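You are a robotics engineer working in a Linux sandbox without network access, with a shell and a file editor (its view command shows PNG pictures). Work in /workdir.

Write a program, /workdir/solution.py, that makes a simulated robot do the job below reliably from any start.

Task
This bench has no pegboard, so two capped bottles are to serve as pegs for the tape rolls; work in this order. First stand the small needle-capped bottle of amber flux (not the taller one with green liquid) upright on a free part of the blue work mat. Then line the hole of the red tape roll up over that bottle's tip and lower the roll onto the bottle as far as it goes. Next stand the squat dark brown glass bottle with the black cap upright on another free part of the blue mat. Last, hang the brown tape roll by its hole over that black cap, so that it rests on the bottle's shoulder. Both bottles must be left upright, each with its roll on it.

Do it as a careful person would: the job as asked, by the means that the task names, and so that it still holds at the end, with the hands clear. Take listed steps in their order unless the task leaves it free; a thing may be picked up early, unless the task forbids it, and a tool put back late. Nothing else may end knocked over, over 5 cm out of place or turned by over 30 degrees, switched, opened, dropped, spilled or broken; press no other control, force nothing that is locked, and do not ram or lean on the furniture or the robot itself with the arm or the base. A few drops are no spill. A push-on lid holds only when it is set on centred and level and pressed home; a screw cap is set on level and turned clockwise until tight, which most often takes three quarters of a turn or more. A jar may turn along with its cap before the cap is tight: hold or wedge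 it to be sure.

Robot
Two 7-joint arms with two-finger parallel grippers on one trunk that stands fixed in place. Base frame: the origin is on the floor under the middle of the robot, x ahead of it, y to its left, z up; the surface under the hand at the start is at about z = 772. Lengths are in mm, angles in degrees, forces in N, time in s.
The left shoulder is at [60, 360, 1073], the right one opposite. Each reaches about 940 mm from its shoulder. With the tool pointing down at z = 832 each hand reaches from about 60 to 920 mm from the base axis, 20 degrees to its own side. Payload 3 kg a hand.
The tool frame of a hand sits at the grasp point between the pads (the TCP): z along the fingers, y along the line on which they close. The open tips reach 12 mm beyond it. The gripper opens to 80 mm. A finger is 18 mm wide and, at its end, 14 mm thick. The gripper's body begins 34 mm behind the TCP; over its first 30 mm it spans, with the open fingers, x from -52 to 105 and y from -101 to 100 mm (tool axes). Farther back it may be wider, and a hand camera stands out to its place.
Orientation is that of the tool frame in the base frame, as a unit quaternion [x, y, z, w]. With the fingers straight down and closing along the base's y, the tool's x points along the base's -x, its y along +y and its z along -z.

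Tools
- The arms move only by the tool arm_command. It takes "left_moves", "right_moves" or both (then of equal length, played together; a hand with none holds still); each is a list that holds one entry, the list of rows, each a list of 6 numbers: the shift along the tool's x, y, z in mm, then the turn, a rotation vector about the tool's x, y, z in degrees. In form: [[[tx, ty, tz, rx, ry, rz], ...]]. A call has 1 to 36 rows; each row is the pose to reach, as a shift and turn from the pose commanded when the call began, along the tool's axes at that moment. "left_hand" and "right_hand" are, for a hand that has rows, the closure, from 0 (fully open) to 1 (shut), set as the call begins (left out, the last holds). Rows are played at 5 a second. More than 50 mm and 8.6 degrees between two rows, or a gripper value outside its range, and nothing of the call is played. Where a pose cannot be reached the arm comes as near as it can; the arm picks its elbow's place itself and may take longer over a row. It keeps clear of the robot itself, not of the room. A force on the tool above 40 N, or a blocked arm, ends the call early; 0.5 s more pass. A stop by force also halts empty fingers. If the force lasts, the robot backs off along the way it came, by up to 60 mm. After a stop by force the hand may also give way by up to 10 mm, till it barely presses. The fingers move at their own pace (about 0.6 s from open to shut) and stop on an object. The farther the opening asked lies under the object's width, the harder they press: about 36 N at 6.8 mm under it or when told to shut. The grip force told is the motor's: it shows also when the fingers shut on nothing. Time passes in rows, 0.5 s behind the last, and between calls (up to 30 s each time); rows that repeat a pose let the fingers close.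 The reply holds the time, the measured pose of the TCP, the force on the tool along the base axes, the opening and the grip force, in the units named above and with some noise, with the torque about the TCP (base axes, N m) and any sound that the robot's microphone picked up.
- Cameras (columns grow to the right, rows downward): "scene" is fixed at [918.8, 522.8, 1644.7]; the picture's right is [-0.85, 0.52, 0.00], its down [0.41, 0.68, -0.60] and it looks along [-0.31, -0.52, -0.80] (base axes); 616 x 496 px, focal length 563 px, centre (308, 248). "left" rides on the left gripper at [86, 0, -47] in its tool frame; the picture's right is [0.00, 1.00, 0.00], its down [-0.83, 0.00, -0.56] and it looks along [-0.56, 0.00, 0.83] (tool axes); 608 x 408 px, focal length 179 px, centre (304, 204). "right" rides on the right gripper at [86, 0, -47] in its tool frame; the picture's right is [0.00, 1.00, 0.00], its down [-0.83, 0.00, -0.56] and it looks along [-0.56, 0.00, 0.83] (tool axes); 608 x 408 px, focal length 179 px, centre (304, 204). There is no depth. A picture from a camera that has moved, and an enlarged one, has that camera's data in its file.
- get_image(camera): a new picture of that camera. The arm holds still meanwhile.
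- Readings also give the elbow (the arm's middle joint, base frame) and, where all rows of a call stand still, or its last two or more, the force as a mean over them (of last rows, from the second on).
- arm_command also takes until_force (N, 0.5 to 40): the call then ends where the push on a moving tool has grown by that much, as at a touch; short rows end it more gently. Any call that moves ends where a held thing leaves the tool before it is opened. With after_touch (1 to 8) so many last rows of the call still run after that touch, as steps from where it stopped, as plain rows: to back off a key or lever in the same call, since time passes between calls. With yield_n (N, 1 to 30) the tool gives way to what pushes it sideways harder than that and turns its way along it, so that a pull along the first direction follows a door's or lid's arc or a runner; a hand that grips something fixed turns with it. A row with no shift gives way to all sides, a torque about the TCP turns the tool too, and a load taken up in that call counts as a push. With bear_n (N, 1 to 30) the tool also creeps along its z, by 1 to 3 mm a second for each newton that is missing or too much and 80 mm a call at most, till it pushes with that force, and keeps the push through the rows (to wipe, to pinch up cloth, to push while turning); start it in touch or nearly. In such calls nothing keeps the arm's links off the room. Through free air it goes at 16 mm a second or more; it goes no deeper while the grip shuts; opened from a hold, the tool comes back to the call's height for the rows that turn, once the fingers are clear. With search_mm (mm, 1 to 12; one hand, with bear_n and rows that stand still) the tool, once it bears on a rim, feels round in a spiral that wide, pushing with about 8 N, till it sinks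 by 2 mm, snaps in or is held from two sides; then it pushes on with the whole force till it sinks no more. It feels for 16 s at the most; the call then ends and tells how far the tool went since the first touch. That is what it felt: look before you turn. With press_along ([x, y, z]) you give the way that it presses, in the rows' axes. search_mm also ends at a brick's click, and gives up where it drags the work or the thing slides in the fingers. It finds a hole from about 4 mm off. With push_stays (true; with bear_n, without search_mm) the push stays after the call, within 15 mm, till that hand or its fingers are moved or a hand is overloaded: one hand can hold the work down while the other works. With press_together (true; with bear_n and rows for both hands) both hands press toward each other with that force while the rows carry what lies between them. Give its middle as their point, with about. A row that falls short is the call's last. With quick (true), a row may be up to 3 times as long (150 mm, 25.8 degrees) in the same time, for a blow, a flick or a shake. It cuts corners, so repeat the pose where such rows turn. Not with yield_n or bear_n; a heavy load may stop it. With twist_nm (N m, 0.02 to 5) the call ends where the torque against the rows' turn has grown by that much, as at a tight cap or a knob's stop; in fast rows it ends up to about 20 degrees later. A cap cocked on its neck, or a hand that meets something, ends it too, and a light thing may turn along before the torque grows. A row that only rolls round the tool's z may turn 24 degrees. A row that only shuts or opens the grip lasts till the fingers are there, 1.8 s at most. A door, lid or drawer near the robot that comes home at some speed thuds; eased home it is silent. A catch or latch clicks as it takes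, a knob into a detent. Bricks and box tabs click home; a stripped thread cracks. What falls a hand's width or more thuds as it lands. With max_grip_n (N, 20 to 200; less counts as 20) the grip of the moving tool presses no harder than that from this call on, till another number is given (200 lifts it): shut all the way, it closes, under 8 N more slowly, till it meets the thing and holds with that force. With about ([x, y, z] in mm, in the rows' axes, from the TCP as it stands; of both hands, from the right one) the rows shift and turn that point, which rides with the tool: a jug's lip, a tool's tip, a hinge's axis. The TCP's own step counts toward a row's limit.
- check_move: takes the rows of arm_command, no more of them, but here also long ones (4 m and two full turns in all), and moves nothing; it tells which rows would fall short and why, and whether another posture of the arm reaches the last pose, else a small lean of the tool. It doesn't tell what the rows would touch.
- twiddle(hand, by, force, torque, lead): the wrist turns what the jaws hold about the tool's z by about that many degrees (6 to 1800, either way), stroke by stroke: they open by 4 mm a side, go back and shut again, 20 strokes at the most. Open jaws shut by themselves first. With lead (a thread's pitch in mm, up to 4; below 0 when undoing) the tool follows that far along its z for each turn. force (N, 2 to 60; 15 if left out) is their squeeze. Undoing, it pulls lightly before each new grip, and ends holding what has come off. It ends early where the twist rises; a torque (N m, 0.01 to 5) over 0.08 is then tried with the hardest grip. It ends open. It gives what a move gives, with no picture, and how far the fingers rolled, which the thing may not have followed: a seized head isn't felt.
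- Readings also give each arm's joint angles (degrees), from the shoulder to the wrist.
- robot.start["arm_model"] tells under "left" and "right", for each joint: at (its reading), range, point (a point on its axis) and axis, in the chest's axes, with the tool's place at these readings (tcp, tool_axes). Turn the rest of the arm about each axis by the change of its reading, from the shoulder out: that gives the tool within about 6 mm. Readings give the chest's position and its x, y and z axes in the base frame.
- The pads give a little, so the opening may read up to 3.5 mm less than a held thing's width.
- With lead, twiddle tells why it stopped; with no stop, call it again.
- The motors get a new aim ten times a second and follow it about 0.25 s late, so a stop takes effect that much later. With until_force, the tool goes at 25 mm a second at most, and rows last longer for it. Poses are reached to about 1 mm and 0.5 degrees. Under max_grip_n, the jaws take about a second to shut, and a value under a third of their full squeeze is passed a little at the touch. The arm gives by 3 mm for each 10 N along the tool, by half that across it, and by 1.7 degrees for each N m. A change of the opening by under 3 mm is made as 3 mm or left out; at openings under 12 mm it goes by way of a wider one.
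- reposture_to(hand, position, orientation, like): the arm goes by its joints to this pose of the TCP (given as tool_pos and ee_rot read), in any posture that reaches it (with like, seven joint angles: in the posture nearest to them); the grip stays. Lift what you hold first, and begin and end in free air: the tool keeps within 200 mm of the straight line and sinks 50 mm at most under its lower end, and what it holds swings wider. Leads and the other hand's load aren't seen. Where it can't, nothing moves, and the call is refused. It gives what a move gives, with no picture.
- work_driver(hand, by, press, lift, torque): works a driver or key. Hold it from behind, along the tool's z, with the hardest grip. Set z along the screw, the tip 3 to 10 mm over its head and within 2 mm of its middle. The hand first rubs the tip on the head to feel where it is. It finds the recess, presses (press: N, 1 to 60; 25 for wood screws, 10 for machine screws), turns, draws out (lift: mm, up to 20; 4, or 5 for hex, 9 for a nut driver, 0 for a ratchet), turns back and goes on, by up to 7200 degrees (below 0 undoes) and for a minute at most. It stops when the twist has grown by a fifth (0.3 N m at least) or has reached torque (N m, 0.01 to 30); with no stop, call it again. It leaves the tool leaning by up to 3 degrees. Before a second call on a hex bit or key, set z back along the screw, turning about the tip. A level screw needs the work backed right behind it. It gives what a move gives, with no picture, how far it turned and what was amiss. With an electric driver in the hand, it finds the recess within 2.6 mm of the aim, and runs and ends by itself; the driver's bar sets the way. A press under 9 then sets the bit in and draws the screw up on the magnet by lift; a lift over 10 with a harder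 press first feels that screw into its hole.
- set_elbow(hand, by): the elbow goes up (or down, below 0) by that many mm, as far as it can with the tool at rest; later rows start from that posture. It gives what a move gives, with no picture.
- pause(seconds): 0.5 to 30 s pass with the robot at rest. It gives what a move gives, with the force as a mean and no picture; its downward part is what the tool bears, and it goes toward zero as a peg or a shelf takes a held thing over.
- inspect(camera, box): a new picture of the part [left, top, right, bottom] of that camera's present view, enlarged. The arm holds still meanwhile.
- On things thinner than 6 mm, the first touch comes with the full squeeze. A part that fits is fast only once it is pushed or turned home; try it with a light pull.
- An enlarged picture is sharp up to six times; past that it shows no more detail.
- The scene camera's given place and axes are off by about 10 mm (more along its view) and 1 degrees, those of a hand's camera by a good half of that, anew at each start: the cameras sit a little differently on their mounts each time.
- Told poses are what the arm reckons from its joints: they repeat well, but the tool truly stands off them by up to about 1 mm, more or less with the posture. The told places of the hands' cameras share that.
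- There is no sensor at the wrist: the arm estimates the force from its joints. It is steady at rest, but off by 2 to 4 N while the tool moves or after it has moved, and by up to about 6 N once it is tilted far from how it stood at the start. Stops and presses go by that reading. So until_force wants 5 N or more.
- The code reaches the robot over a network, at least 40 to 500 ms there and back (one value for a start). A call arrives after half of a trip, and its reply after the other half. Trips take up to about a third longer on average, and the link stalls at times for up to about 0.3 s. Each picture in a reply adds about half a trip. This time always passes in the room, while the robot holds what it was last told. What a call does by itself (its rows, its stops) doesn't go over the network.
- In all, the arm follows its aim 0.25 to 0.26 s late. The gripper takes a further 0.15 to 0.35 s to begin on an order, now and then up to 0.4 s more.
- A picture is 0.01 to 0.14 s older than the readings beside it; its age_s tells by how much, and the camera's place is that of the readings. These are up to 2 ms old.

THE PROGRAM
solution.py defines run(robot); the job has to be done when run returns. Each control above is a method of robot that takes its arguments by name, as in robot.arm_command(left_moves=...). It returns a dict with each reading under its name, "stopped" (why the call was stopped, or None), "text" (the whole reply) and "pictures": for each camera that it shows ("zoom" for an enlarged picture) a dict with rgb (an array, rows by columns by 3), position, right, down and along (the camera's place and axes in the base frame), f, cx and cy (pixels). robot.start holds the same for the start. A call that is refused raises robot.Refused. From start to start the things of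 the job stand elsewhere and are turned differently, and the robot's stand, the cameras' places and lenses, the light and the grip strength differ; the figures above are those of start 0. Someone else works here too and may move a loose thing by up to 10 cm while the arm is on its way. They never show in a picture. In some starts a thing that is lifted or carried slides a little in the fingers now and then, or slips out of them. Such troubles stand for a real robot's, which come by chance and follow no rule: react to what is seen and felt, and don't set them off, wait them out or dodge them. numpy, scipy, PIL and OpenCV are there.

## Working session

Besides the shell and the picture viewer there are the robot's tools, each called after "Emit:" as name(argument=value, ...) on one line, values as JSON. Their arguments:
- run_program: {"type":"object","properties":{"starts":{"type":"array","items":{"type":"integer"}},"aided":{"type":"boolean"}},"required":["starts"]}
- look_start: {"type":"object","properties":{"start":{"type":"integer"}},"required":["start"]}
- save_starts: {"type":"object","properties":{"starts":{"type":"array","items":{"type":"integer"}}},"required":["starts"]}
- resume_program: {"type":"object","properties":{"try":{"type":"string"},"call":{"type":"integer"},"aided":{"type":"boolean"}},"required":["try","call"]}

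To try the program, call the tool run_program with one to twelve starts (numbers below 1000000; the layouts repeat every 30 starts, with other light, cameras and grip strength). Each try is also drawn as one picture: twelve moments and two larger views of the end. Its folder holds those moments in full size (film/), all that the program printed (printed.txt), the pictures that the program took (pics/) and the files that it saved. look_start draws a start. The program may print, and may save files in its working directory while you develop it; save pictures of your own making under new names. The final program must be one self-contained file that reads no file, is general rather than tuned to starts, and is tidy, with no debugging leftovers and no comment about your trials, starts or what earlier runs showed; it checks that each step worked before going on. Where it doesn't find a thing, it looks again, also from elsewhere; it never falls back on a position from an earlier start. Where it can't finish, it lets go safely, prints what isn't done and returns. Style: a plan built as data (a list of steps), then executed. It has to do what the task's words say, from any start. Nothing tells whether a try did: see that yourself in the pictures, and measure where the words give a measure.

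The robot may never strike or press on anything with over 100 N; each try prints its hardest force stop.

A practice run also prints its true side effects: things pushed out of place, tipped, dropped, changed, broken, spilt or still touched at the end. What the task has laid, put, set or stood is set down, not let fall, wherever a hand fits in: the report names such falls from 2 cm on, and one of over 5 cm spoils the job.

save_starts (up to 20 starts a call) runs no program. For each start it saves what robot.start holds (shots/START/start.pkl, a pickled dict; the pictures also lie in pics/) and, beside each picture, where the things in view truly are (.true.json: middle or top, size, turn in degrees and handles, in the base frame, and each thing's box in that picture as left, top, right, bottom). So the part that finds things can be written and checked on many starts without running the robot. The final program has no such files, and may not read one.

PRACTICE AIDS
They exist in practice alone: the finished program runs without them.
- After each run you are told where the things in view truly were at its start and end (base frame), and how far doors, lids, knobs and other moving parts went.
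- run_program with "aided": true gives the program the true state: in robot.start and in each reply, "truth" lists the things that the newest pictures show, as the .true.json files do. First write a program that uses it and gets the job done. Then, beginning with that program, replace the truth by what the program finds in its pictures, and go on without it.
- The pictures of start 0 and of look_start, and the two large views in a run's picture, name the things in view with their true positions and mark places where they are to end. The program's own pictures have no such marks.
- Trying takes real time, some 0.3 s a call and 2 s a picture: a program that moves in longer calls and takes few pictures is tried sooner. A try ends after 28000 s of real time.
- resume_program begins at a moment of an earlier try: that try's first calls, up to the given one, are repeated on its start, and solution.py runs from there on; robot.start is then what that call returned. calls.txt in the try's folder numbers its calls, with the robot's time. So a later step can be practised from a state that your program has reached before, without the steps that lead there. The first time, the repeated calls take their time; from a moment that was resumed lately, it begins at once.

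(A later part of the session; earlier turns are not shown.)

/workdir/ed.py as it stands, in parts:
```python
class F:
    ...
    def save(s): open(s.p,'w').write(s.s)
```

Emit:
run_program(starts=[25,26,27,28,29])

```text
start 25: the program ran to its end; ended at 224 s after 134 calls; force stops 0; side effects: none; picture: runs/033_start25/film.png
truly, at the start (base frame, mm): flux bottle middle [882.0, -90.0, 786.0], turned -115.0 degrees; silicone work mat middle [700.0, 100.0, 763.0], turned -90.0 degrees; double sided tape roll middle [363.0, 164.0, 769.0], turned 20.0 degrees; primer bottle middle [410.0, -200.0, 775.0], turned -90.0 degrees; heat tape roll middle [414.0, -33.0, 772.0], turned 7.0 degrees; scroll wheel middle [679.0, -276.0, 800.0], turned to 0.0 degrees (shut 0.0, open 360.0); left mouse button middle [682.0, -289.0, 797.0], slid to -0.0 (shut 0.0, open 1.0); hot air hose middle [653.0, 359.0, 787.0]; right mouse button middle [680.0, -263.0, 797.0], slid to -0.0 (shut 0.0, open 1.0); computer mouse middle [655.0, -277.0, 792.0], turned 4.0 degrees; air knob middle [850.0, 363.0, 844.0], turned to 135.0 degrees (shut 0.0, open 270.0); case lid middle [903.0, 413.0, 917.0], turned to -0.0 degrees (shut 0.0, open 150.0); plastic case middle [903.0, 413.0, 909.0], turned -81.0 degrees; heat knob middle [848.0, 412.0, 848.0], turned to 85.0 degrees (shut 0.0, open 270.0); mouse pad middle [748.0, -304.0, 774.0], turned -89.0 degrees; magnet pin middle [722.0, 97.0, 776.0], turned -86.0 degrees
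truly, at the end (base frame, mm): flux bottle middle [639.0, 161.0, 787.0], turned -150.0 degrees; silicone work mat middle [700.0, 100.0, 763.0], turned -90.0 degrees; double sided tape roll middle [637.0, 160.0, 772.0], turned 38.0 degrees; primer bottle middle [624.0, 32.0, 778.0], turned -20.0 degrees; heat tape roll middle [624.0, 32.0, 794.0], turned 30.0 degrees; bottle cap middle [624.0, 32.0, 793.0], turned -20.0 degrees; needle cap middle [636.0, 159.0, 814.0], turned -150.0 degrees; opening card middle [680.0, -34.0, 764.0], turned -20.0 degrees; tweezer leg middle [713.0, 24.0, 767.0], turned to -0.0 degrees (shut 0.0, open 5.0); tweezers middle [709.0, 17.0, 767.0], turned -159.0 degrees; magnet pin middle [722.0, 97.0, 776.0], turned -86.0 degrees; magnet pin middle [759.0, 71.0, 776.0], turned -86.0 degrees; phone mainboard middle [761.0, 98.0, 776.0], turned -86.0 degrees; magnet pin middle [761.0, 125.0, 776.0], turned -86.0 degrees; magnet pin middle [788.0, 73.0, 776.0], turned -86.0 degrees; toothbrush middle [746.0, -91.0, 772.0], turned -4.0 degrees
truly, parts that move: scroll wheel turns from 0 (shut) to 360 (open) degrees: 0 at the start, 0 to 0 on the way, 0 at the end; left mouse button slides from 0 (shut) to 1 (open) mm: -0 at the start, -0 to -0 on the way, -0 at the end; right mouse button slides from 0 (shut) to 1 (open) mm: -0 at the start, -0 to -0 on the way, -0 at the end; air knob turns from 0 (shut) to 270 (open) degrees: 135 at the start, 135 to 135 on the way, 135 at the end; case lid turns from 0 (shut) to 150 (open) degrees: -0 at the start, -0 to -0 on the way, -0 at the end; heat knob turns from 0 (shut) to 270 (open) degrees: 85 at the start, 85 to 85 on the way, 85 at the end; tweezer leg turns from 0 (shut) to 5 (open) degrees: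 -0 at the start, -0 to -0 on the way, -0 at the end; remover rod turns from 0 (shut) to 360 (open) degrees: 0 at the start, 0 to 0 on the way, 0 at the end
hang the red roll on the flux bottle: stopped in row 6 (right hand): the held thing left the tool; the commanded pose is now the measured one

start 26: the program ran to its end; ended at 285 s after 127 calls; force stops 0; side effects: none; picture: runs/033_start26/film.png
truly, at the start (base frame, mm): flux bottle middle [882.0, -40.0, 786.0], turned -115.0 degrees; silicone work mat middle [700.0, 150.0, 763.0], turned -90.0 degrees; double sided tape roll middle [367.0, 6.0, 769.0], turned 48.0 degrees; primer bottle middle [410.0, -150.0, 775.0], turned -90.0 degrees; heat tape roll middle [474.0, -22.0, 772.0], turned 104.0 degrees; left mouse button middle [682.0, -239.0, 797.0], slid to -0.0 (shut 0.0, open 1.0); right mouse button middle [680.0, -213.0, 797.0], slid to -0.0 (shut 0.0, open 1.0); computer mouse middle [655.0, -227.0, 792.0], turned 4.0 degrees; mouse pad middle [748.0, -254.0, 774.0], turned -89.0 degrees; phone back cover middle [803.0, -227.0, 781.0], turned -94.0 degrees; magnet pin middle [722.0, 147.0, 776.0], turned -86.0 degrees; glue remover middle [754.0, -124.0, 788.0], turned 9.0 degrees; iron cord middle [821.0, -397.0, 785.0]; hot air hose middle [653.0, 409.0, 787.0]; solder mask syringe middle [860.0, -318.0, 784.0], turned 28.0 degrees; bottle cap middle [410.0, -150.0, 790.0], turned -90.0 degrees
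truly, at the end (base frame, mm): flux bottle middle [639.0, 212.0, 787.0], turned -135.0 degrees; silicone work mat middle [700.0, 150.0, 763.0], turned -90.0 degrees; double sided tape roll middle [638.0, 210.0, 772.0], turned 102.0 degrees; primer bottle middle [633.0, 88.0, 778.0], turned -41.0 degrees; heat tape roll middle [633.0, 88.0, 794.0], turned 132.0 degrees; bottle cap middle [633.0, 88.0, 793.0], turned -41.0 degrees; needle cap middle [636.0, 210.0, 814.0], turned -135.0 degrees; opening card middle [680.0, 16.0, 764.0], turned -20.0 degrees; tweezer leg middle [713.0, 74.0, 767.0], turned to -0.0 degrees (shut 0.0, open 5.0); tweezers middle [709.0, 67.0, 767.0], turned -159.0 degrees; magnet pin middle [722.0, 147.0, 776.0], turned -86.0 degrees; magnet pin middle [759.0, 121.0, 776.0], turned -86.0 degrees; phone mainboard middle [761.0, 148.0, 776.0], turned -86.0 degrees; magnet pin middle [761.0, 175.0, 776.0], turned -86.0 degrees; magnet pin middle [788.0, 123.0, 776.0], turned -86.0 degrees; wiping tissue middle [788.0, 43.0, 775.0], its own corners [[762.0, 86.0, 776.0], [748.0, 22.0, 772.0], [810.0, -3.0, 772.0], [832.0, 62.0, 769.0]], 86% lying open
truly, parts that move: left mouse button slides from 0 (shut) to 1 (open) mm: -0 at the start, -0 to -0 on the way, -0 at the end; right mouse button slides from 0 (shut) to 1 (open) mm: -0 at the start, -0 to -0 on the way, -0 at the end; tweezer leg turns from 0 (shut) to 5 (open) degrees: -0 at the start, -0 to -0 on the way, -0 at the end; remover rod turns from 0 (shut) to 360 (open) degrees: 0 at the start, 0 to 0 on the way, 0 at the end; pgdn key slides from 0 (shut) to 2 (open) mm: -0 at the start, -0 to -0 on the way, -0 at the end; pgup key slides from 0 (shut) to 2 (open) mm: -0 at the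 start, -0 to -0 on the way, -0 at the end; right key slides from 0 (shut) to 2 (open) mm: -0 at the start, -0 to -0 on the way, -0 at the end; rshift key slides from 0 (shut) to 2 (open) mm: -0 at the start, -0 to -0 on the way, -0 at the end
hang the red roll on the flux bottle: stopped in row 7 (right hand): the held thing left the tool; the commanded pose is now the measured one

start 27: the program ran to its end; ended at 215 s after 122 calls; force stops 0; side effects: none; picture: runs/033_start27/film.png
truly, at the start (base frame, mm): flux bottle middle [882.0, 10.0, 786.0], turned -115.0 degrees; silicone work mat middle [700.0, 200.0, 763.0], turned -90.0 degrees; double sided tape roll middle [362.0, 137.0, 769.0], turned 50.0 degrees; primer bottle middle [410.0, -100.0, 775.0], turned -90.0 degrees; heat tape roll middle [311.0, -28.0, 772.0], turned -167.0 degrees; left mouse button middle [682.0, -189.0, 797.0], slid to -0.0 (shut 0.0, open 1.0); right mouse button middle [680.0, -163.0, 797.0], slid to -0.0 (shut 0.0, open 1.0); computer mouse middle [655.0, -177.0, 792.0], turned 4.0 degrees; mouse pad middle [748.0, -204.0, 774.0], turned -89.0 degrees; bottle cap middle [410.0, -100.0, 790.0], turned -90.0 degrees; magnet pin middle [722.0, 197.0, 776.0], turned -86.0 degrees; glue remover middle [754.0, -74.0, 788.0], turned 9.0 degrees; tweezer leg middle [713.0, 124.0, 767.0], turned to -0.0 degrees (shut 0.0, open 5.0); phone back cover middle [803.0, -177.0, 781.0], turned -94.0 degrees; tweezers middle [709.0, 117.0, 767.0], turned -159.0 degrees; magnet pin middle [761.0, 225.0, 776.0], turned -86.0 degrees
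truly, at the end (base frame, mm): flux bottle middle [623.0, 259.0, 787.0], turned -137.0 degrees; silicone work mat middle [700.0, 200.0, 763.0], turned -90.0 degrees; double sided tape roll middle [622.0, 257.0, 772.0], turned 133.0 degrees; primer bottle middle [624.0, 132.0, 778.0], turned -55.0 degrees; heat tape roll middle [624.0, 132.0, 794.0], turned -134.0 degrees; bottle cap middle [624.0, 132.0, 793.0], turned -55.0 degrees; needle cap middle [621.0, 257.0, 814.0], turned -137.0 degrees; opening card middle [680.0, 66.0, 764.0], turned -20.0 degrees; tweezer leg middle [713.0, 124.0, 767.0], turned to -0.0 degrees (shut 0.0, open 5.0); tweezers middle [709.0, 117.0, 767.0], turned -159.0 degrees; magnet pin middle [722.0, 197.0, 776.0], turned -86.0 degrees; magnet pin middle [759.0, 171.0, 776.0], turned -86.0 degrees; phone mainboard middle [761.0, 198.0, 776.0], turned -86.0 degrees; magnet pin middle [761.0, 225.0, 776.0], turned -86.0 degrees; toothbrush middle [746.0, 9.0, 772.0], turned -4.0 degrees; magnet pin middle [788.0, 173.0, 776.0], turned -86.0 degrees
truly, parts that move: left mouse button slides from 0 (shut) to 1 (open) mm: -0 at the start, -0 to -0 on the way, -0 at the end; right mouse button slides from 0 (shut) to 1 (open) mm: -0 at the start, -0 to -0 on the way, -0 at the end; tweezer leg turns from 0 (shut) to 5 (open) degrees: -0 at the start, -0 to -0 on the way, -0 at the end; remover rod turns from 0 (shut) to 360 (open) degrees: 0 at the start, 0 to 0 on the way, 0 at the end; scroll wheel turns from 0 (shut) to 360 (open) degrees: 0 at the start, 0 to 0 on the way, 0 at the end; pgdn key slides from 0 (shut) to 2 (open) mm: -0 at the start, -0 to -0 on the way, -0 at the end; pgup key slides from 0 (shut) to 2 (open) mm: -0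 at the start, -0 to -0 on the way, -0 at the end; right key slides from 0 (shut) to 2 (open) mm: -0 at the start, -0 to -0 on the way, -0 at the end

start 28: the program ran to its end; ended at 225 s after 114 calls; force stops 0; side effects: none; picture: runs/033_start28/film.png
truly, at the start (base frame, mm): flux bottle middle [882.0, -40.0, 786.0], turned -115.0 degrees; silicone work mat middle [700.0, 150.0, 763.0], turned -90.0 degrees; double sided tape roll middle [490.0, 105.0, 769.0], turned -35.0 degrees; primer bottle middle [410.0, -150.0, 775.0], turned -90.0 degrees; heat tape roll middle [467.0, 16.0, 772.0], turned 143.0 degrees; bottle cap middle [410.0, -150.0, 790.0], turned -90.0 degrees; computer mouse middle [655.0, -227.0, 792.0], turned 4.0 degrees; left mouse button middle [682.0, -239.0, 797.0], slid to -0.0 (shut 0.0, open 1.0); magnet pin middle [722.0, 147.0, 776.0], turned -86.0 degrees; right mouse button middle [680.0, -213.0, 797.0], slid to -0.0 (shut 0.0, open 1.0); tweezer leg middle [713.0, 74.0, 767.0], turned to -0.0 degrees (shut 0.0, open 5.0); tweezers middle [709.0, 67.0, 767.0], turned -159.0 degrees; magnet pin middle [761.0, 175.0, 776.0], turned -86.0 degrees; magnet pin middle [759.0, 121.0, 776.0], turned -86.0 degrees; phone mainboard middle [761.0, 148.0, 776.0], turned -86.0 degrees; opening card middle [680.0, 16.0, 764.0], turned -20.0 degrees
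truly, at the end (base frame, mm): flux bottle middle [642.0, 213.0, 787.0], turned -133.0 degrees; silicone work mat middle [700.0, 150.0, 763.0], turned -90.0 degrees; double sided tape roll middle [641.0, 212.0, 772.0], turned -10.0 degrees; primer bottle middle [633.0, 87.0, 778.0], turned -42.0 degrees; heat tape roll middle [633.0, 87.0, 794.0], turned 153.0 degrees; bottle cap middle [633.0, 87.0, 793.0], turned -42.0 degrees; needle cap middle [640.0, 211.0, 814.0], turned -133.0 degrees; opening card middle [680.0, 16.0, 764.0], turned -20.0 degrees; tweezer leg middle [713.0, 74.0, 767.0], turned to -0.0 degrees (shut 0.0, open 5.0); tweezers middle [709.0, 67.0, 767.0], turned -159.0 degrees; magnet pin middle [722.0, 147.0, 776.0], turned -86.0 degrees; magnet pin middle [759.0, 121.0, 776.0], turned -86.0 degrees; phone mainboard middle [761.0, 148.0, 776.0], turned -86.0 degrees; magnet pin middle [761.0, 175.0, 776.0], turned -86.0 degrees; magnet pin middle [788.0, 123.0, 776.0], turned -86.0 degrees; wiping tissue middle [788.0, 43.0, 775.0], its own corners [[762.0, 86.0, 776.0], [748.0, 22.0, 772.0], [810.0, -3.0, 772.0], [832.0, 62.0, 769.0]], 86% lying open
truly, parts that move: left mouse button slides from 0 (shut) to 1 (open) mm: -0 at the start, -0 to -0 on the way, -0 at the end; right mouse button slides from 0 (shut) to 1 (open) mm: -0 at the start, -0 to -0 on the way, -0 at the end; tweezer leg turns from 0 (shut) to 5 (open) degrees: -0 at the start, -0 to -0 on the way, -0 at the end; remover rod turns from 0 (shut) to 360 (open) degrees: 0 at the start, 0 to 0 on the way, 0 at the end; pgdn key slides from 0 (shut) to 2 (open) mm: -0 at the start, -0 to -0 on the way, -0 at the end; pgup key slides from 0 (shut) to 2 (open) mm: -0 at the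 start, -0 to -0 on the way, -0 at the end; right key slides from 0 (shut) to 2 (open) mm: -0 at the start, -0 to -0 on the way, -0 at the end; rshift key slides from 0 (shut) to 2 (open) mm: -0 at the start, -0 to -0 on the way, -0 at the end

start 29: the program ran to its end; ended at 319 s after 170 calls; force stops 0; side effects: none; picture: runs/033_start29/film.png
truly, at the start (base frame, mm): flux bottle middle [882.0, -40.0, 786.0], turned -115.0 degrees; silicone work mat middle [700.0, 150.0, 763.0], turned -90.0 degrees; double sided tape roll middle [344.0, 39.0, 769.0], turned 16.0 degrees; primer bottle middle [410.0, -150.0, 775.0], turned -90.0 degrees; heat tape roll middle [330.0, -50.0, 772.0], turned 164.0 degrees; magnet pin middle [722.0, 147.0, 776.0], turned -86.0 degrees; magnet pin middle [761.0, 175.0, 776.0], turned -86.0 degrees; hot air hose middle [652.0, 410.0, 787.0]; phone mainboard middle [761.0, 148.0, 776.0], turned -86.0 degrees; magnet pin middle [759.0, 121.0, 776.0], turned -86.0 degrees; tweezer leg middle [713.0, 74.0, 767.0], turned to -0.0 degrees (shut 0.0, open 5.0); computer mouse middle [655.0, -227.0, 792.0], turned 4.0 degrees; left mouse button middle [682.0, -239.0, 797.0], slid to -0.0 (shut 0.0, open 1.0); tweezers middle [709.0, 68.0, 767.0], turned -159.0 degrees; right mouse button middle [680.0, -213.0, 797.0], slid to -0.0 (shut 0.0, open 1.0); magnet pin middle [788.0, 123.0, 776.0], turned -86.0 degrees
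truly, at the end (base frame, mm): flux bottle middle [640.0, 212.0, 787.0], turned -136.0 degrees; silicone work mat middle [700.0, 150.0, 763.0], turned -90.0 degrees; double sided tape roll middle [640.0, 211.0, 772.0], turned 75.0 degrees; primer bottle middle [626.0, 88.0, 778.0], turned -43.0 degrees; heat tape roll middle [626.0, 88.0, 794.0], turned -171.0 degrees; bottle cap middle [626.0, 88.0, 793.0], turned -43.0 degrees; needle cap middle [638.0, 209.0, 814.0], turned -136.0 degrees; opening card middle [680.0, 16.0, 764.0], turned -20.0 degrees; tweezer leg middle [713.0, 74.0, 767.0], turned to -0.0 degrees (shut 0.0, open 5.0); tweezers middle [709.0, 68.0, 767.0], turned -159.0 degrees; magnet pin middle [722.0, 147.0, 776.0], turned -86.0 degrees; magnet pin middle [759.0, 121.0, 776.0], turned -86.0 degrees; phone mainboard middle [761.0, 148.0, 776.0], turned -86.0 degrees; magnet pin middle [761.0, 175.0, 776.0], turned -86.0 degrees; magnet pin middle [788.0, 123.0, 776.0], turned -86.0 degrees; toothbrush middle [746.0, -41.0, 772.0], turned -4.0 degrees
truly, parts that move: tweezer leg turns from 0 (shut) to 5 (open) degrees: -0 at the start, -0 to -0 on the way, -0 at the end; left mouse button slides from 0 (shut) to 1 (open) mm: -0 at the start, -0 to -0 on the way, -0 at the end; right mouse button slides from 0 (shut) to 1 (open) mm: -0 at the start, -0 to -0 on the way, -0 at the end; remover rod turns from 0 (shut) to 360 (open) degrees: 0 at the start, 0 to 0 on the way, 0 at the end; pgdn key slides from 0 (shut) to 2 (open) mm: -0 at the start, -0 to -0 on the way, -0 at the end; pgup key slides from 0 (shut) to 2 (open) mm: -0 at the start, -0 to -0 on the way, -0 at the end; right key slides from 0 (shut) to 2 (open) mm: -0 at the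 start, -0 to -0 on the way, -0 at the end; rshift key slides from 0 (shut) to 2 (open) mm: -0 at the start, -0 to -0 on the way, -0 at the end
stand the brown bottle on the mat: stopped in row 2 (right hand): the held thing left the tool; the commanded pose is now the measured one
hang the brown roll on the brown bottle: stopped in row 2 (right hand): the held thing left the tool; the commanded pose is now the measured one
```

```bash
cd /workdir
cat > ends.py <<'E'
import sys,glob
from PIL import Image, ImageDraw
ds=sorted(sum([glob.glob(f'runs/{r}_start*') for r in sys.argv[1:]],[]))
W=Image.new('RGB',(260*5,260*((len(ds)+4)//5)))
for i,d in enumerate(ds):
    im=Image.open(sorted(glob.glob(d+'/pics/*_zoom.png'))[-2]).convert('RGB'); im2=Image.open(sorted(glob.glob(d+'/pics/*_zoom.png'))[-1]).convert('RGB')
    w,h=im.size
    for j,m in enumerate((im,im2)): W.paste(m.crop((w//2-h//2,0,w//2+h//2,h)).resize((130,130),Image.LANCZOS),(260*(i%5)+130*j,260*(i//5)+130))
    f=Image.open(sorted(glob.glob(d+'/film/*.png'))[-1]).convert('RGB'); W.paste(f.crop((220,140,520,290)).resize((260,130),Image.LANCZOS),(260*(i%5),260*(i//5)))
    ImageDraw.Draw(W).text((260*(i%5)+2,260*(i//5)),d[5:],fill='yellow')
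W.save('v/a.png')
E
python3 ends.py 033
```

```text
(no output)
```

View /workdir/v/a.png

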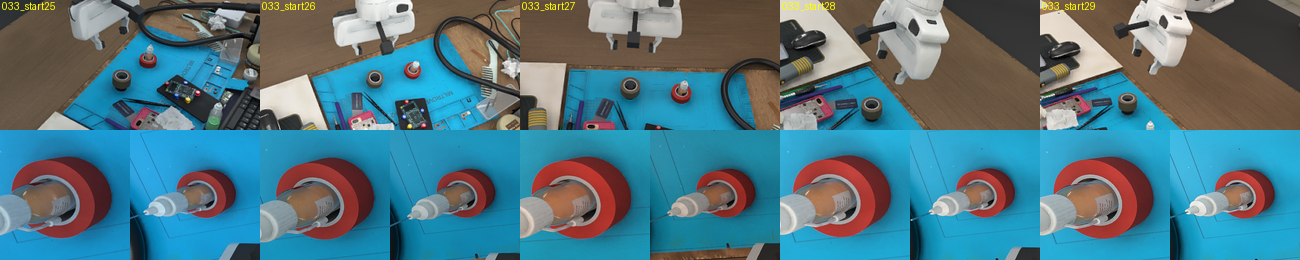

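Emit:
run_program(starts=[40,41,42,43,44])

```text
start 40: the program ran to its end; ended at 319 s after 159 calls; force stops 0; side effects: none; picture: runs/034_start40/film.png
truly, at the start (base frame, mm): flux bottle middle [882.0, -40.0, 786.0], turned -115.0 degrees; silicone work mat middle [700.0, 150.0, 763.0], turned -90.0 degrees; double sided tape roll middle [365.0, 77.0, 769.0], turned -29.0 degrees; primer bottle middle [410.0, -150.0, 775.0], turned -90.0 degrees; heat tape roll middle [315.0, -83.0, 772.0], turned -130.0 degrees; computer mouse middle [655.0, -227.0, 792.0], turned 4.0 degrees; scroll wheel middle [679.0, -226.0, 800.0], turned to 0.0 degrees (shut 0.0, open 360.0); right mouse button middle [680.0, -213.0, 797.0], slid to -0.0 (shut 0.0, open 1.0); left mouse button middle [682.0, -239.0, 797.0], slid to -0.0 (shut 0.0, open 1.0); bottle cap middle [410.0, -150.0, 790.0], turned -90.0 degrees; magnet pin middle [722.0, 147.0, 776.0], turned -86.0 degrees; mouse pad middle [748.0, -254.0, 774.0], turned -89.0 degrees; tweezer leg middle [713.0, 74.0, 767.0], turned to -0.0 degrees (shut 0.0, open 5.0); opening card middle [680.0, 16.0, 764.0], turned -20.0 degrees; tweezers middle [709.0, 67.0, 767.0], turned -159.0 degrees; glue remover middle [754.0, -124.0, 788.0], turned 9.0 degrees
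truly, at the end (base frame, mm): flux bottle middle [639.0, 207.0, 787.0], turned -125.0 degrees; silicone work mat middle [700.0, 150.0, 763.0], turned -90.0 degrees; double sided tape roll middle [639.0, 207.0, 772.0], turned 55.0 degrees; primer bottle middle [625.0, 84.0, 778.0], turned -38.0 degrees; heat tape roll middle [625.0, 84.0, 794.0], turned -66.0 degrees; bottle cap middle [625.0, 84.0, 793.0], turned -38.0 degrees; needle cap middle [637.0, 205.0, 814.0], turned -125.0 degrees; opening card middle [680.0, 16.0, 764.0], turned -20.0 degrees; tweezer leg middle [713.0, 74.0, 767.0], turned to -0.0 degrees (shut 0.0, open 5.0); tweezers middle [709.0, 67.0, 767.0], turned -159.0 degrees; magnet pin middle [722.0, 147.0, 776.0], turned -86.0 degrees; magnet pin middle [759.0, 121.0, 776.0], turned -86.0 degrees; phone mainboard middle [761.0, 148.0, 776.0], turned -86.0 degrees; magnet pin middle [761.0, 175.0, 776.0], turned -86.0 degrees; magnet pin middle [788.0, 123.0, 776.0], turned -86.0 degrees; toothbrush middle [746.0, -41.0, 772.0], turned -4.0 degrees
truly, parts that move: scroll wheel turns from 0 (shut) to 360 (open) degrees: 0 at the start, 0 to 0 on the way, 0 at the end; right mouse button slides from 0 (shut) to 1 (open) mm: -0 at the start, -0 to -0 on the way, -0 at the end; left mouse button slides from 0 (shut) to 1 (open) mm: -0 at the start, -0 to -0 on the way, -0 at the end; tweezer leg turns from 0 (shut) to 5 (open) degrees: -0 at the start, -0 to -0 on the way, -0 at the end; remover rod turns from 0 (shut) to 360 (open) degrees: 0 at the start, 0 to 0 on the way, 0 at the end; pgdn key slides from 0 (shut) to 2 (open) mm: -0 at the start, -0 to -0 on the way, -0 at the end; pgup key slides from 0 (shut) to 2 (open) mm: -0 at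 the start, -0 to -0 on the way, -0 at the end; right key slides from 0 (shut) to 2 (open) mm: -0 at the start, -0 to -0 on the way, -0 at the end

start 41: the program ran to its end; ended at 242 s after 138 calls; force stops 0; side effects: none; picture: runs/034_start41/film.png
truly, at the start (base frame, mm): flux bottle middle [882.0, -40.0, 786.0], turned -115.0 degrees; silicone work mat middle [700.0, 150.0, 763.0], turned -90.0 degrees; double sided tape roll middle [506.0, 102.0, 769.0], turned 27.0 degrees; primer bottle middle [410.0, -150.0, 775.0], turned -90.0 degrees; heat tape roll middle [444.0, -35.0, 772.0], turned -59.0 degrees; right mouse button middle [680.0, -213.0, 797.0], slid to -0.0 (shut 0.0, open 1.0); left mouse button middle [682.0, -239.0, 797.0], slid to -0.0 (shut 0.0, open 1.0); computer mouse middle [655.0, -227.0, 792.0], turned 4.0 degrees; magnet pin middle [722.0, 147.0, 776.0], turned -86.0 degrees; magnet pin middle [761.0, 175.0, 776.0], turned -86.0 degrees; phone mainboard middle [761.0, 148.0, 776.0], turned -86.0 degrees; magnet pin middle [759.0, 121.0, 776.0], turned -86.0 degrees; mouse pad middle [748.0, -254.0, 774.0], turned -89.0 degrees; glue remover middle [754.0, -124.0, 788.0], turned 9.0 degrees; bottle cap middle [410.0, -150.0, 790.0], turned -90.0 degrees; tweezer leg middle [713.0, 74.0, 767.0], turned to -0.0 degrees (shut 0.0, open 5.0)
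truly, at the end (base frame, mm): flux bottle middle [622.0, 214.0, 787.0], turned -151.0 degrees; silicone work mat middle [700.0, 150.0, 763.0], turned -90.0 degrees; double sided tape roll middle [621.0, 214.0, 772.0], turned 55.0 degrees; primer bottle middle [636.0, 88.0, 778.0], turned -38.0 degrees; heat tape roll middle [636.0, 88.0, 794.0], turned -31.0 degrees; bottle cap middle [636.0, 88.0, 793.0], turned -38.0 degrees; needle cap middle [619.0, 213.0, 814.0], turned -151.0 degrees; opening card middle [680.0, 16.0, 764.0], turned -20.0 degrees; tweezer leg middle [713.0, 74.0, 767.0], turned to -0.0 degrees (shut 0.0, open 5.0); tweezers middle [709.0, 67.0, 767.0], turned -159.0 degrees; magnet pin middle [722.0, 147.0, 776.0], turned -86.0 degrees; magnet pin middle [759.0, 121.0, 776.0], turned -86.0 degrees; phone mainboard middle [761.0, 148.0, 776.0], turned -86.0 degrees; magnet pin middle [761.0, 175.0, 776.0], turned -86.0 degrees; magnet pin middle [788.0, 123.0, 776.0], turned -86.0 degrees; wiping tissue middle [788.0, 43.0, 775.0], its own corners [[762.0, 86.0, 776.0], [748.0, 22.0, 772.0], [810.0, -3.0, 772.0], [832.0, 62.0, 769.0]], 85% lying open
truly, parts that move: right mouse button slides from 0 (shut) to 1 (open) mm: -0 at the start, -0 to -0 on the way, -0 at the end; left mouse button slides from 0 (shut) to 1 (open) mm: -0 at the start, -0 to -0 on the way, -0 at the end; tweezer leg turns from 0 (shut) to 5 (open) degrees: -0 at the start, -0 to -0 on the way, -0 at the end; remover rod turns from 0 (shut) to 360 (open) degrees: 0 at the start, 0 to 0 on the way, 0 at the end; pgdn key slides from 0 (shut) to 2 (open) mm: -0 at the start, -0 to -0 on the way, -0 at the end; pgup key slides from 0 (shut) to 2 (open) mm: -0 at the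 start, -0 to -0 on the way, -0 at the end; right key slides from 0 (shut) to 2 (open) mm: -0 at the start, -0 to -0 on the way, -0 at the end; rshift key slides from 0 (shut) to 2 (open) mm: -0 at the start, -0 to -0 on the way, -0 at the end

start 42: the program ran to its end; ended at 198 s after 117 calls; force stops 0; side effects: none; picture: runs/034_start42/film.png
truly, at the start (base frame, mm): flux bottle middle [882.0, 10.0, 786.0], turned -115.0 degrees; silicone work mat middle [700.0, 200.0, 763.0], turned -90.0 degrees; double sided tape roll middle [474.0, 207.0, 769.0], turned 156.0 degrees; primer bottle middle [410.0, -100.0, 775.0], turned -90.0 degrees; heat tape roll middle [502.0, -8.0, 772.0], turned -6.0 degrees; computer mouse middle [655.0, -177.0, 792.0], turned 4.0 degrees; bottle cap middle [410.0, -100.0, 790.0], turned -90.0 degrees; left mouse button middle [682.0, -189.0, 797.0], slid to -0.0 (shut 0.0, open 1.0); right mouse button middle [680.0, -163.0, 797.0], slid to -0.0 (shut 0.0, open 1.0); mouse pad middle [748.0, -204.0, 774.0], turned -89.0 degrees; glue remover middle [754.0, -74.0, 788.0], turned 9.0 degrees; magnet pin middle [722.0, 197.0, 776.0], turned -86.0 degrees; tweezer leg middle [713.0, 124.0, 767.0], turned to -0.0 degrees (shut 0.0, open 5.0); opening card middle [680.0, 66.0, 764.0], turned -20.0 degrees; tweezers middle [709.0, 117.0, 767.0], turned -159.0 degrees; phone back cover middle [803.0, -177.0, 781.0], turned -94.0 degrees
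truly, at the end (base frame, mm): flux bottle middle [623.0, 260.0, 787.0], turned -134.0 degrees; silicone work mat middle [700.0, 200.0, 763.0], turned -90.0 degrees; double sided tape roll middle [622.0, 259.0, 772.0], turned -168.0 degrees; primer bottle middle [634.0, 136.0, 778.0], turned -50.0 degrees; heat tape roll middle [634.0, 136.0, 794.0], turned 7.0 degrees; bottle cap middle [634.0, 136.0, 793.0], turned -50.0 degrees; needle cap middle [621.0, 258.0, 814.0], turned -134.0 degrees; opening card middle [680.0, 66.0, 764.0], turned -20.0 degrees; tweezer leg middle [713.0, 124.0, 767.0], turned to -0.0 degrees (shut 0.0, open 5.0); tweezers middle [709.0, 117.0, 767.0], turned -159.0 degrees; magnet pin middle [722.0, 197.0, 776.0], turned -86.0 degrees; magnet pin middle [759.0, 171.0, 776.0], turned -86.0 degrees; phone mainboard middle [761.0, 198.0, 776.0], turned -86.0 degrees; magnet pin middle [761.0, 225.0, 776.0], turned -86.0 degrees; magnet pin middle [788.0, 173.0, 776.0], turned -86.0 degrees; wiping tissue middle [788.0, 93.0, 775.0], its own corners [[762.0, 136.0, 776.0], [748.0, 72.0, 772.0], [810.0, 47.0, 772.0], [832.0, 112.0, 769.0]], 86% lying open
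truly, parts that move: left mouse button slides from 0 (shut) to 1 (open) mm: -0 at the start, -0 to -0 on the way, -0 at the end; right mouse button slides from 0 (shut) to 1 (open) mm: -0 at the start, -0 to -0 on the way, -0 at the end; tweezer leg turns from 0 (shut) to 5 (open) degrees: -0 at the start, -0 to -0 on the way, -0 at the end; scroll wheel turns from 0 (shut) to 360 (open) degrees: 0 at the start, 0 to 0 on the way, 0 at the end; remover rod turns from 0 (shut) to 360 (open) degrees: 0 at the start, 0 to 0 on the way, 0 at the end; pgdn key slides from 0 (shut) to 2 (open) mm: -0 at the start, -0 to -0 on the way, -0 at the end; pgup key slides from 0 (shut) to 2 (open) mm: -0 at the start, -0 to -0 on the way, -0 at the end; right key slides from 0 (shut) to 2 (open) mm: -0 at the start, -0 to -0 on the way, -0 at the end

start 43: the program ran to its end; ended at 222 s after 124 calls; force stops 0; side effects: none; picture: runs/034_start43/film.png
truly, at the start (base frame, mm): flux bottle middle [882.0, 10.0, 786.0], turned -115.0 degrees; silicone work mat middle [700.0, 200.0, 763.0], turned -90.0 degrees; double sided tape roll middle [399.0, 119.0, 769.0], turned -8.0 degrees; primer bottle middle [410.0, -100.0, 775.0], turned -90.0 degrees; heat tape roll middle [303.0, 61.0, 772.0], turned -75.0 degrees; right mouse button middle [680.0, -163.0, 797.0], slid to -0.0 (shut 0.0, open 1.0); left mouse button middle [682.0, -189.0, 797.0], slid to -0.0 (shut 0.0, open 1.0); computer mouse middle [655.0, -177.0, 792.0], turned 4.0 degrees; mouse pad middle [748.0, -204.0, 774.0], turned -89.0 degrees; glue remover middle [754.0, -74.0, 788.0], turned 9.0 degrees; phone back cover middle [803.0, -177.0, 781.0], turned -94.0 degrees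; bottle cap middle [410.0, -100.0, 790.0], turned -90.0 degrees; precision screwdriver middle [740.0, -8.0, 772.0], turned -3.0 degrees; hot air hose middle [652.0, 460.0, 787.0]; toothbrush middle [746.0, 9.0, 772.0], turned -4.0 degrees; slim screwdriver middle [786.0, -29.0, 764.0], turned 0.0 degrees
truly, at the end (base frame, mm): flux bottle middle [624.0, 261.0, 787.0], turned -124.0 degrees; silicone work mat middle [700.0, 200.0, 763.0], turned -90.0 degrees; double sided tape roll middle [623.0, 260.0, 772.0], turned 54.0 degrees; primer bottle middle [637.0, 137.0, 778.0], turned -56.0 degrees; heat tape roll middle [637.0, 137.0, 795.0], turned -94.0 degrees; bottle cap middle [637.0, 137.0, 793.0], turned -56.0 degrees; needle cap middle [622.0, 259.0, 814.0], turned -124.0 degrees; opening card middle [680.0, 66.0, 764.0], turned -20.0 degrees; tweezer leg middle [713.0, 124.0, 767.0], turned to -0.0 degrees (shut 0.0, open 5.0); tweezers middle [709.0, 118.0, 767.0], turned -159.0 degrees; magnet pin middle [722.0, 197.0, 776.0], turned -86.0 degrees; magnet pin middle [759.0, 171.0, 776.0], turned -86.0 degrees; phone mainboard middle [761.0, 198.0, 776.0], turned -86.0 degrees; magnet pin middle [761.0, 225.0, 776.0], turned -86.0 degrees; magnet pin middle [788.0, 173.0, 776.0], turned -86.0 degrees; wiping tissue middle [788.0, 93.0, 775.0], its own corners [[762.0, 136.0, 776.0], [748.0, 72.0, 772.0], [810.0, 48.0, 772.0], [832.0, 113.0, 769.0]], 86% lying open
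truly, parts that move: right mouse button slides from 0 (shut) to 1 (open) mm: -0 at the start, -0 to -0 on the way, -0 at the end; left mouse button slides from 0 (shut) to 1 (open) mm: -0 at the start, -0 to -0 on the way, -0 at the end; remover rod turns from 0 (shut) to 360 (open) degrees: 0 at the start, 0 to 0 on the way, 0 at the end; tweezer leg turns from 0 (shut) to 5 (open) degrees: -0 at the start, -0 to -0 on the way, -0 at the end; scroll wheel turns from 0 (shut) to 360 (open) degrees: 0 at the start, 0 to 0 on the way, 0 at the end; pgdn key slides from 0 (shut) to 2 (open) mm: -0 at the start, -0 to -0 on the way, -0 at the end; pgup key slides from 0 (shut) to 2 (open) mm: -0 at the start, -0 to -0 on the way, -0 at the end; right key slides from 0 (shut) to 2 (open) mm: -0 at the start, -0 to -0 on the way, -0 at the end
hang the red roll on the flux bottle: stopped in row 8 (right hand): the held thing left the tool; the commanded pose is now the measured one

start 44: the program ran to its end; ended at 208 s after 116 calls; force stops 0; side effects: none; picture: runs/034_start44/film.png
truly, at the start (base frame, mm): flux bottle middle [882.0, -40.0, 786.0], turned -115.0 degrees; silicone work mat middle [700.0, 150.0, 763.0], turned -90.0 degrees; double sided tape roll middle [440.0, 71.0, 769.0], turned -152.0 degrees; primer bottle middle [410.0, -150.0, 775.0], turned -90.0 degrees; heat tape roll middle [341.0, 3.0, 772.0], turned -62.0 degrees; bottle cap middle [410.0, -150.0, 790.0], turned -90.0 degrees; computer mouse middle [655.0, -227.0, 792.0], turned 4.0 degrees; right mouse button middle [680.0, -213.0, 797.0], slid to -0.0 (shut 0.0, open 1.0); left mouse button middle [682.0, -239.0, 797.0], slid to -0.0 (shut 0.0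, open 1.0); hot air hose middle [653.0, 409.0, 787.0]; magnet pin middle [722.0, 147.0, 776.0], turned -86.0 degrees; magnet pin middle [761.0, 175.0, 776.0], turned -86.0 degrees; tweezer leg middle [713.0, 74.0, 767.0], turned to -0.0 degrees (shut 0.0, open 5.0); phone mainboard middle [761.0, 148.0, 776.0], turned -86.0 degrees; tweezers middle [709.0, 67.0, 767.0], turned -159.0 degrees; magnet pin middle [759.0, 121.0, 776.0], turned -86.0 degrees
truly, at the end (base frame, mm): flux bottle middle [641.0, 212.0, 787.0], turned -143.0 degrees; silicone work mat middle [700.0, 150.0, 763.0], turned -90.0 degrees; double sided tape roll middle [640.0, 211.0, 772.0], turned -86.0 degrees; primer bottle middle [629.0, 87.0, 778.0], turned -38.0 degrees; heat tape roll middle [629.0, 88.0, 795.0], turned -46.0 degrees; bottle cap middle [629.0, 87.0, 793.0], turned -38.0 degrees; needle cap middle [639.0, 210.0, 814.0], turned -143.0 degrees; opening card middle [680.0, 16.0, 764.0], turned -20.0 degrees; tweezer leg middle [713.0, 74.0, 767.0], turned to -0.0 degrees (shut 0.0, open 5.0); tweezers middle [709.0, 67.0, 767.0], turned -159.0 degrees; magnet pin middle [722.0, 147.0, 776.0], turned -86.0 degrees; magnet pin middle [759.0, 121.0, 776.0], turned -86.0 degrees; phone mainboard middle [761.0, 148.0, 776.0], turned -86.0 degrees; magnet pin middle [761.0, 175.0, 776.0], turned -86.0 degrees; magnet pin middle [788.0, 123.0, 776.0], turned -86.0 degrees; wiping tissue middle [788.0, 43.0, 775.0], its own corners [[762.0, 86.0, 776.0], [748.0, 22.0, 772.0], [810.0, -3.0, 772.0], [832.0, 62.0, 769.0]], 86% lying open
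truly, parts that move: right mouse button slides from 0 (shut) to 1 (open) mm: -0 at the start, -0 to -0 on the way, -0 at the end; left mouse button slides from 0 (shut) to 1 (open) mm: -0 at the start, -0 to -0 on the way, -0 at the end; tweezer leg turns from 0 (shut) to 5 (open) degrees: -0 at the start, -0 to -0 on the way, -0 at the end; remover rod turns from 0 (shut) to 360 (open) degrees: 0 at the start, 0 to 0 on the way, 0 at the end; pgdn key slides from 0 (shut) to 2 (open) mm: -0 at the start, -0 to -0 on the way, -0 at the end; pgup key slides from 0 (shut) to 2 (open) mm: -0 at the start, -0 to -0 on the way, -0 at the end; right key slides from 0 (shut) to 2 (open) mm: -0 at the start, -0 to -0 on the way, -0 at the end; rshift key slides from 0 (shut) to 2 (open) mm: -0 at the start, -0 to -0 on the way, -0 at the end
```

```bash
cd /workdir && cmp solution.py final_v2.py
python3 ends.py 034
```

```text
(no output)
```

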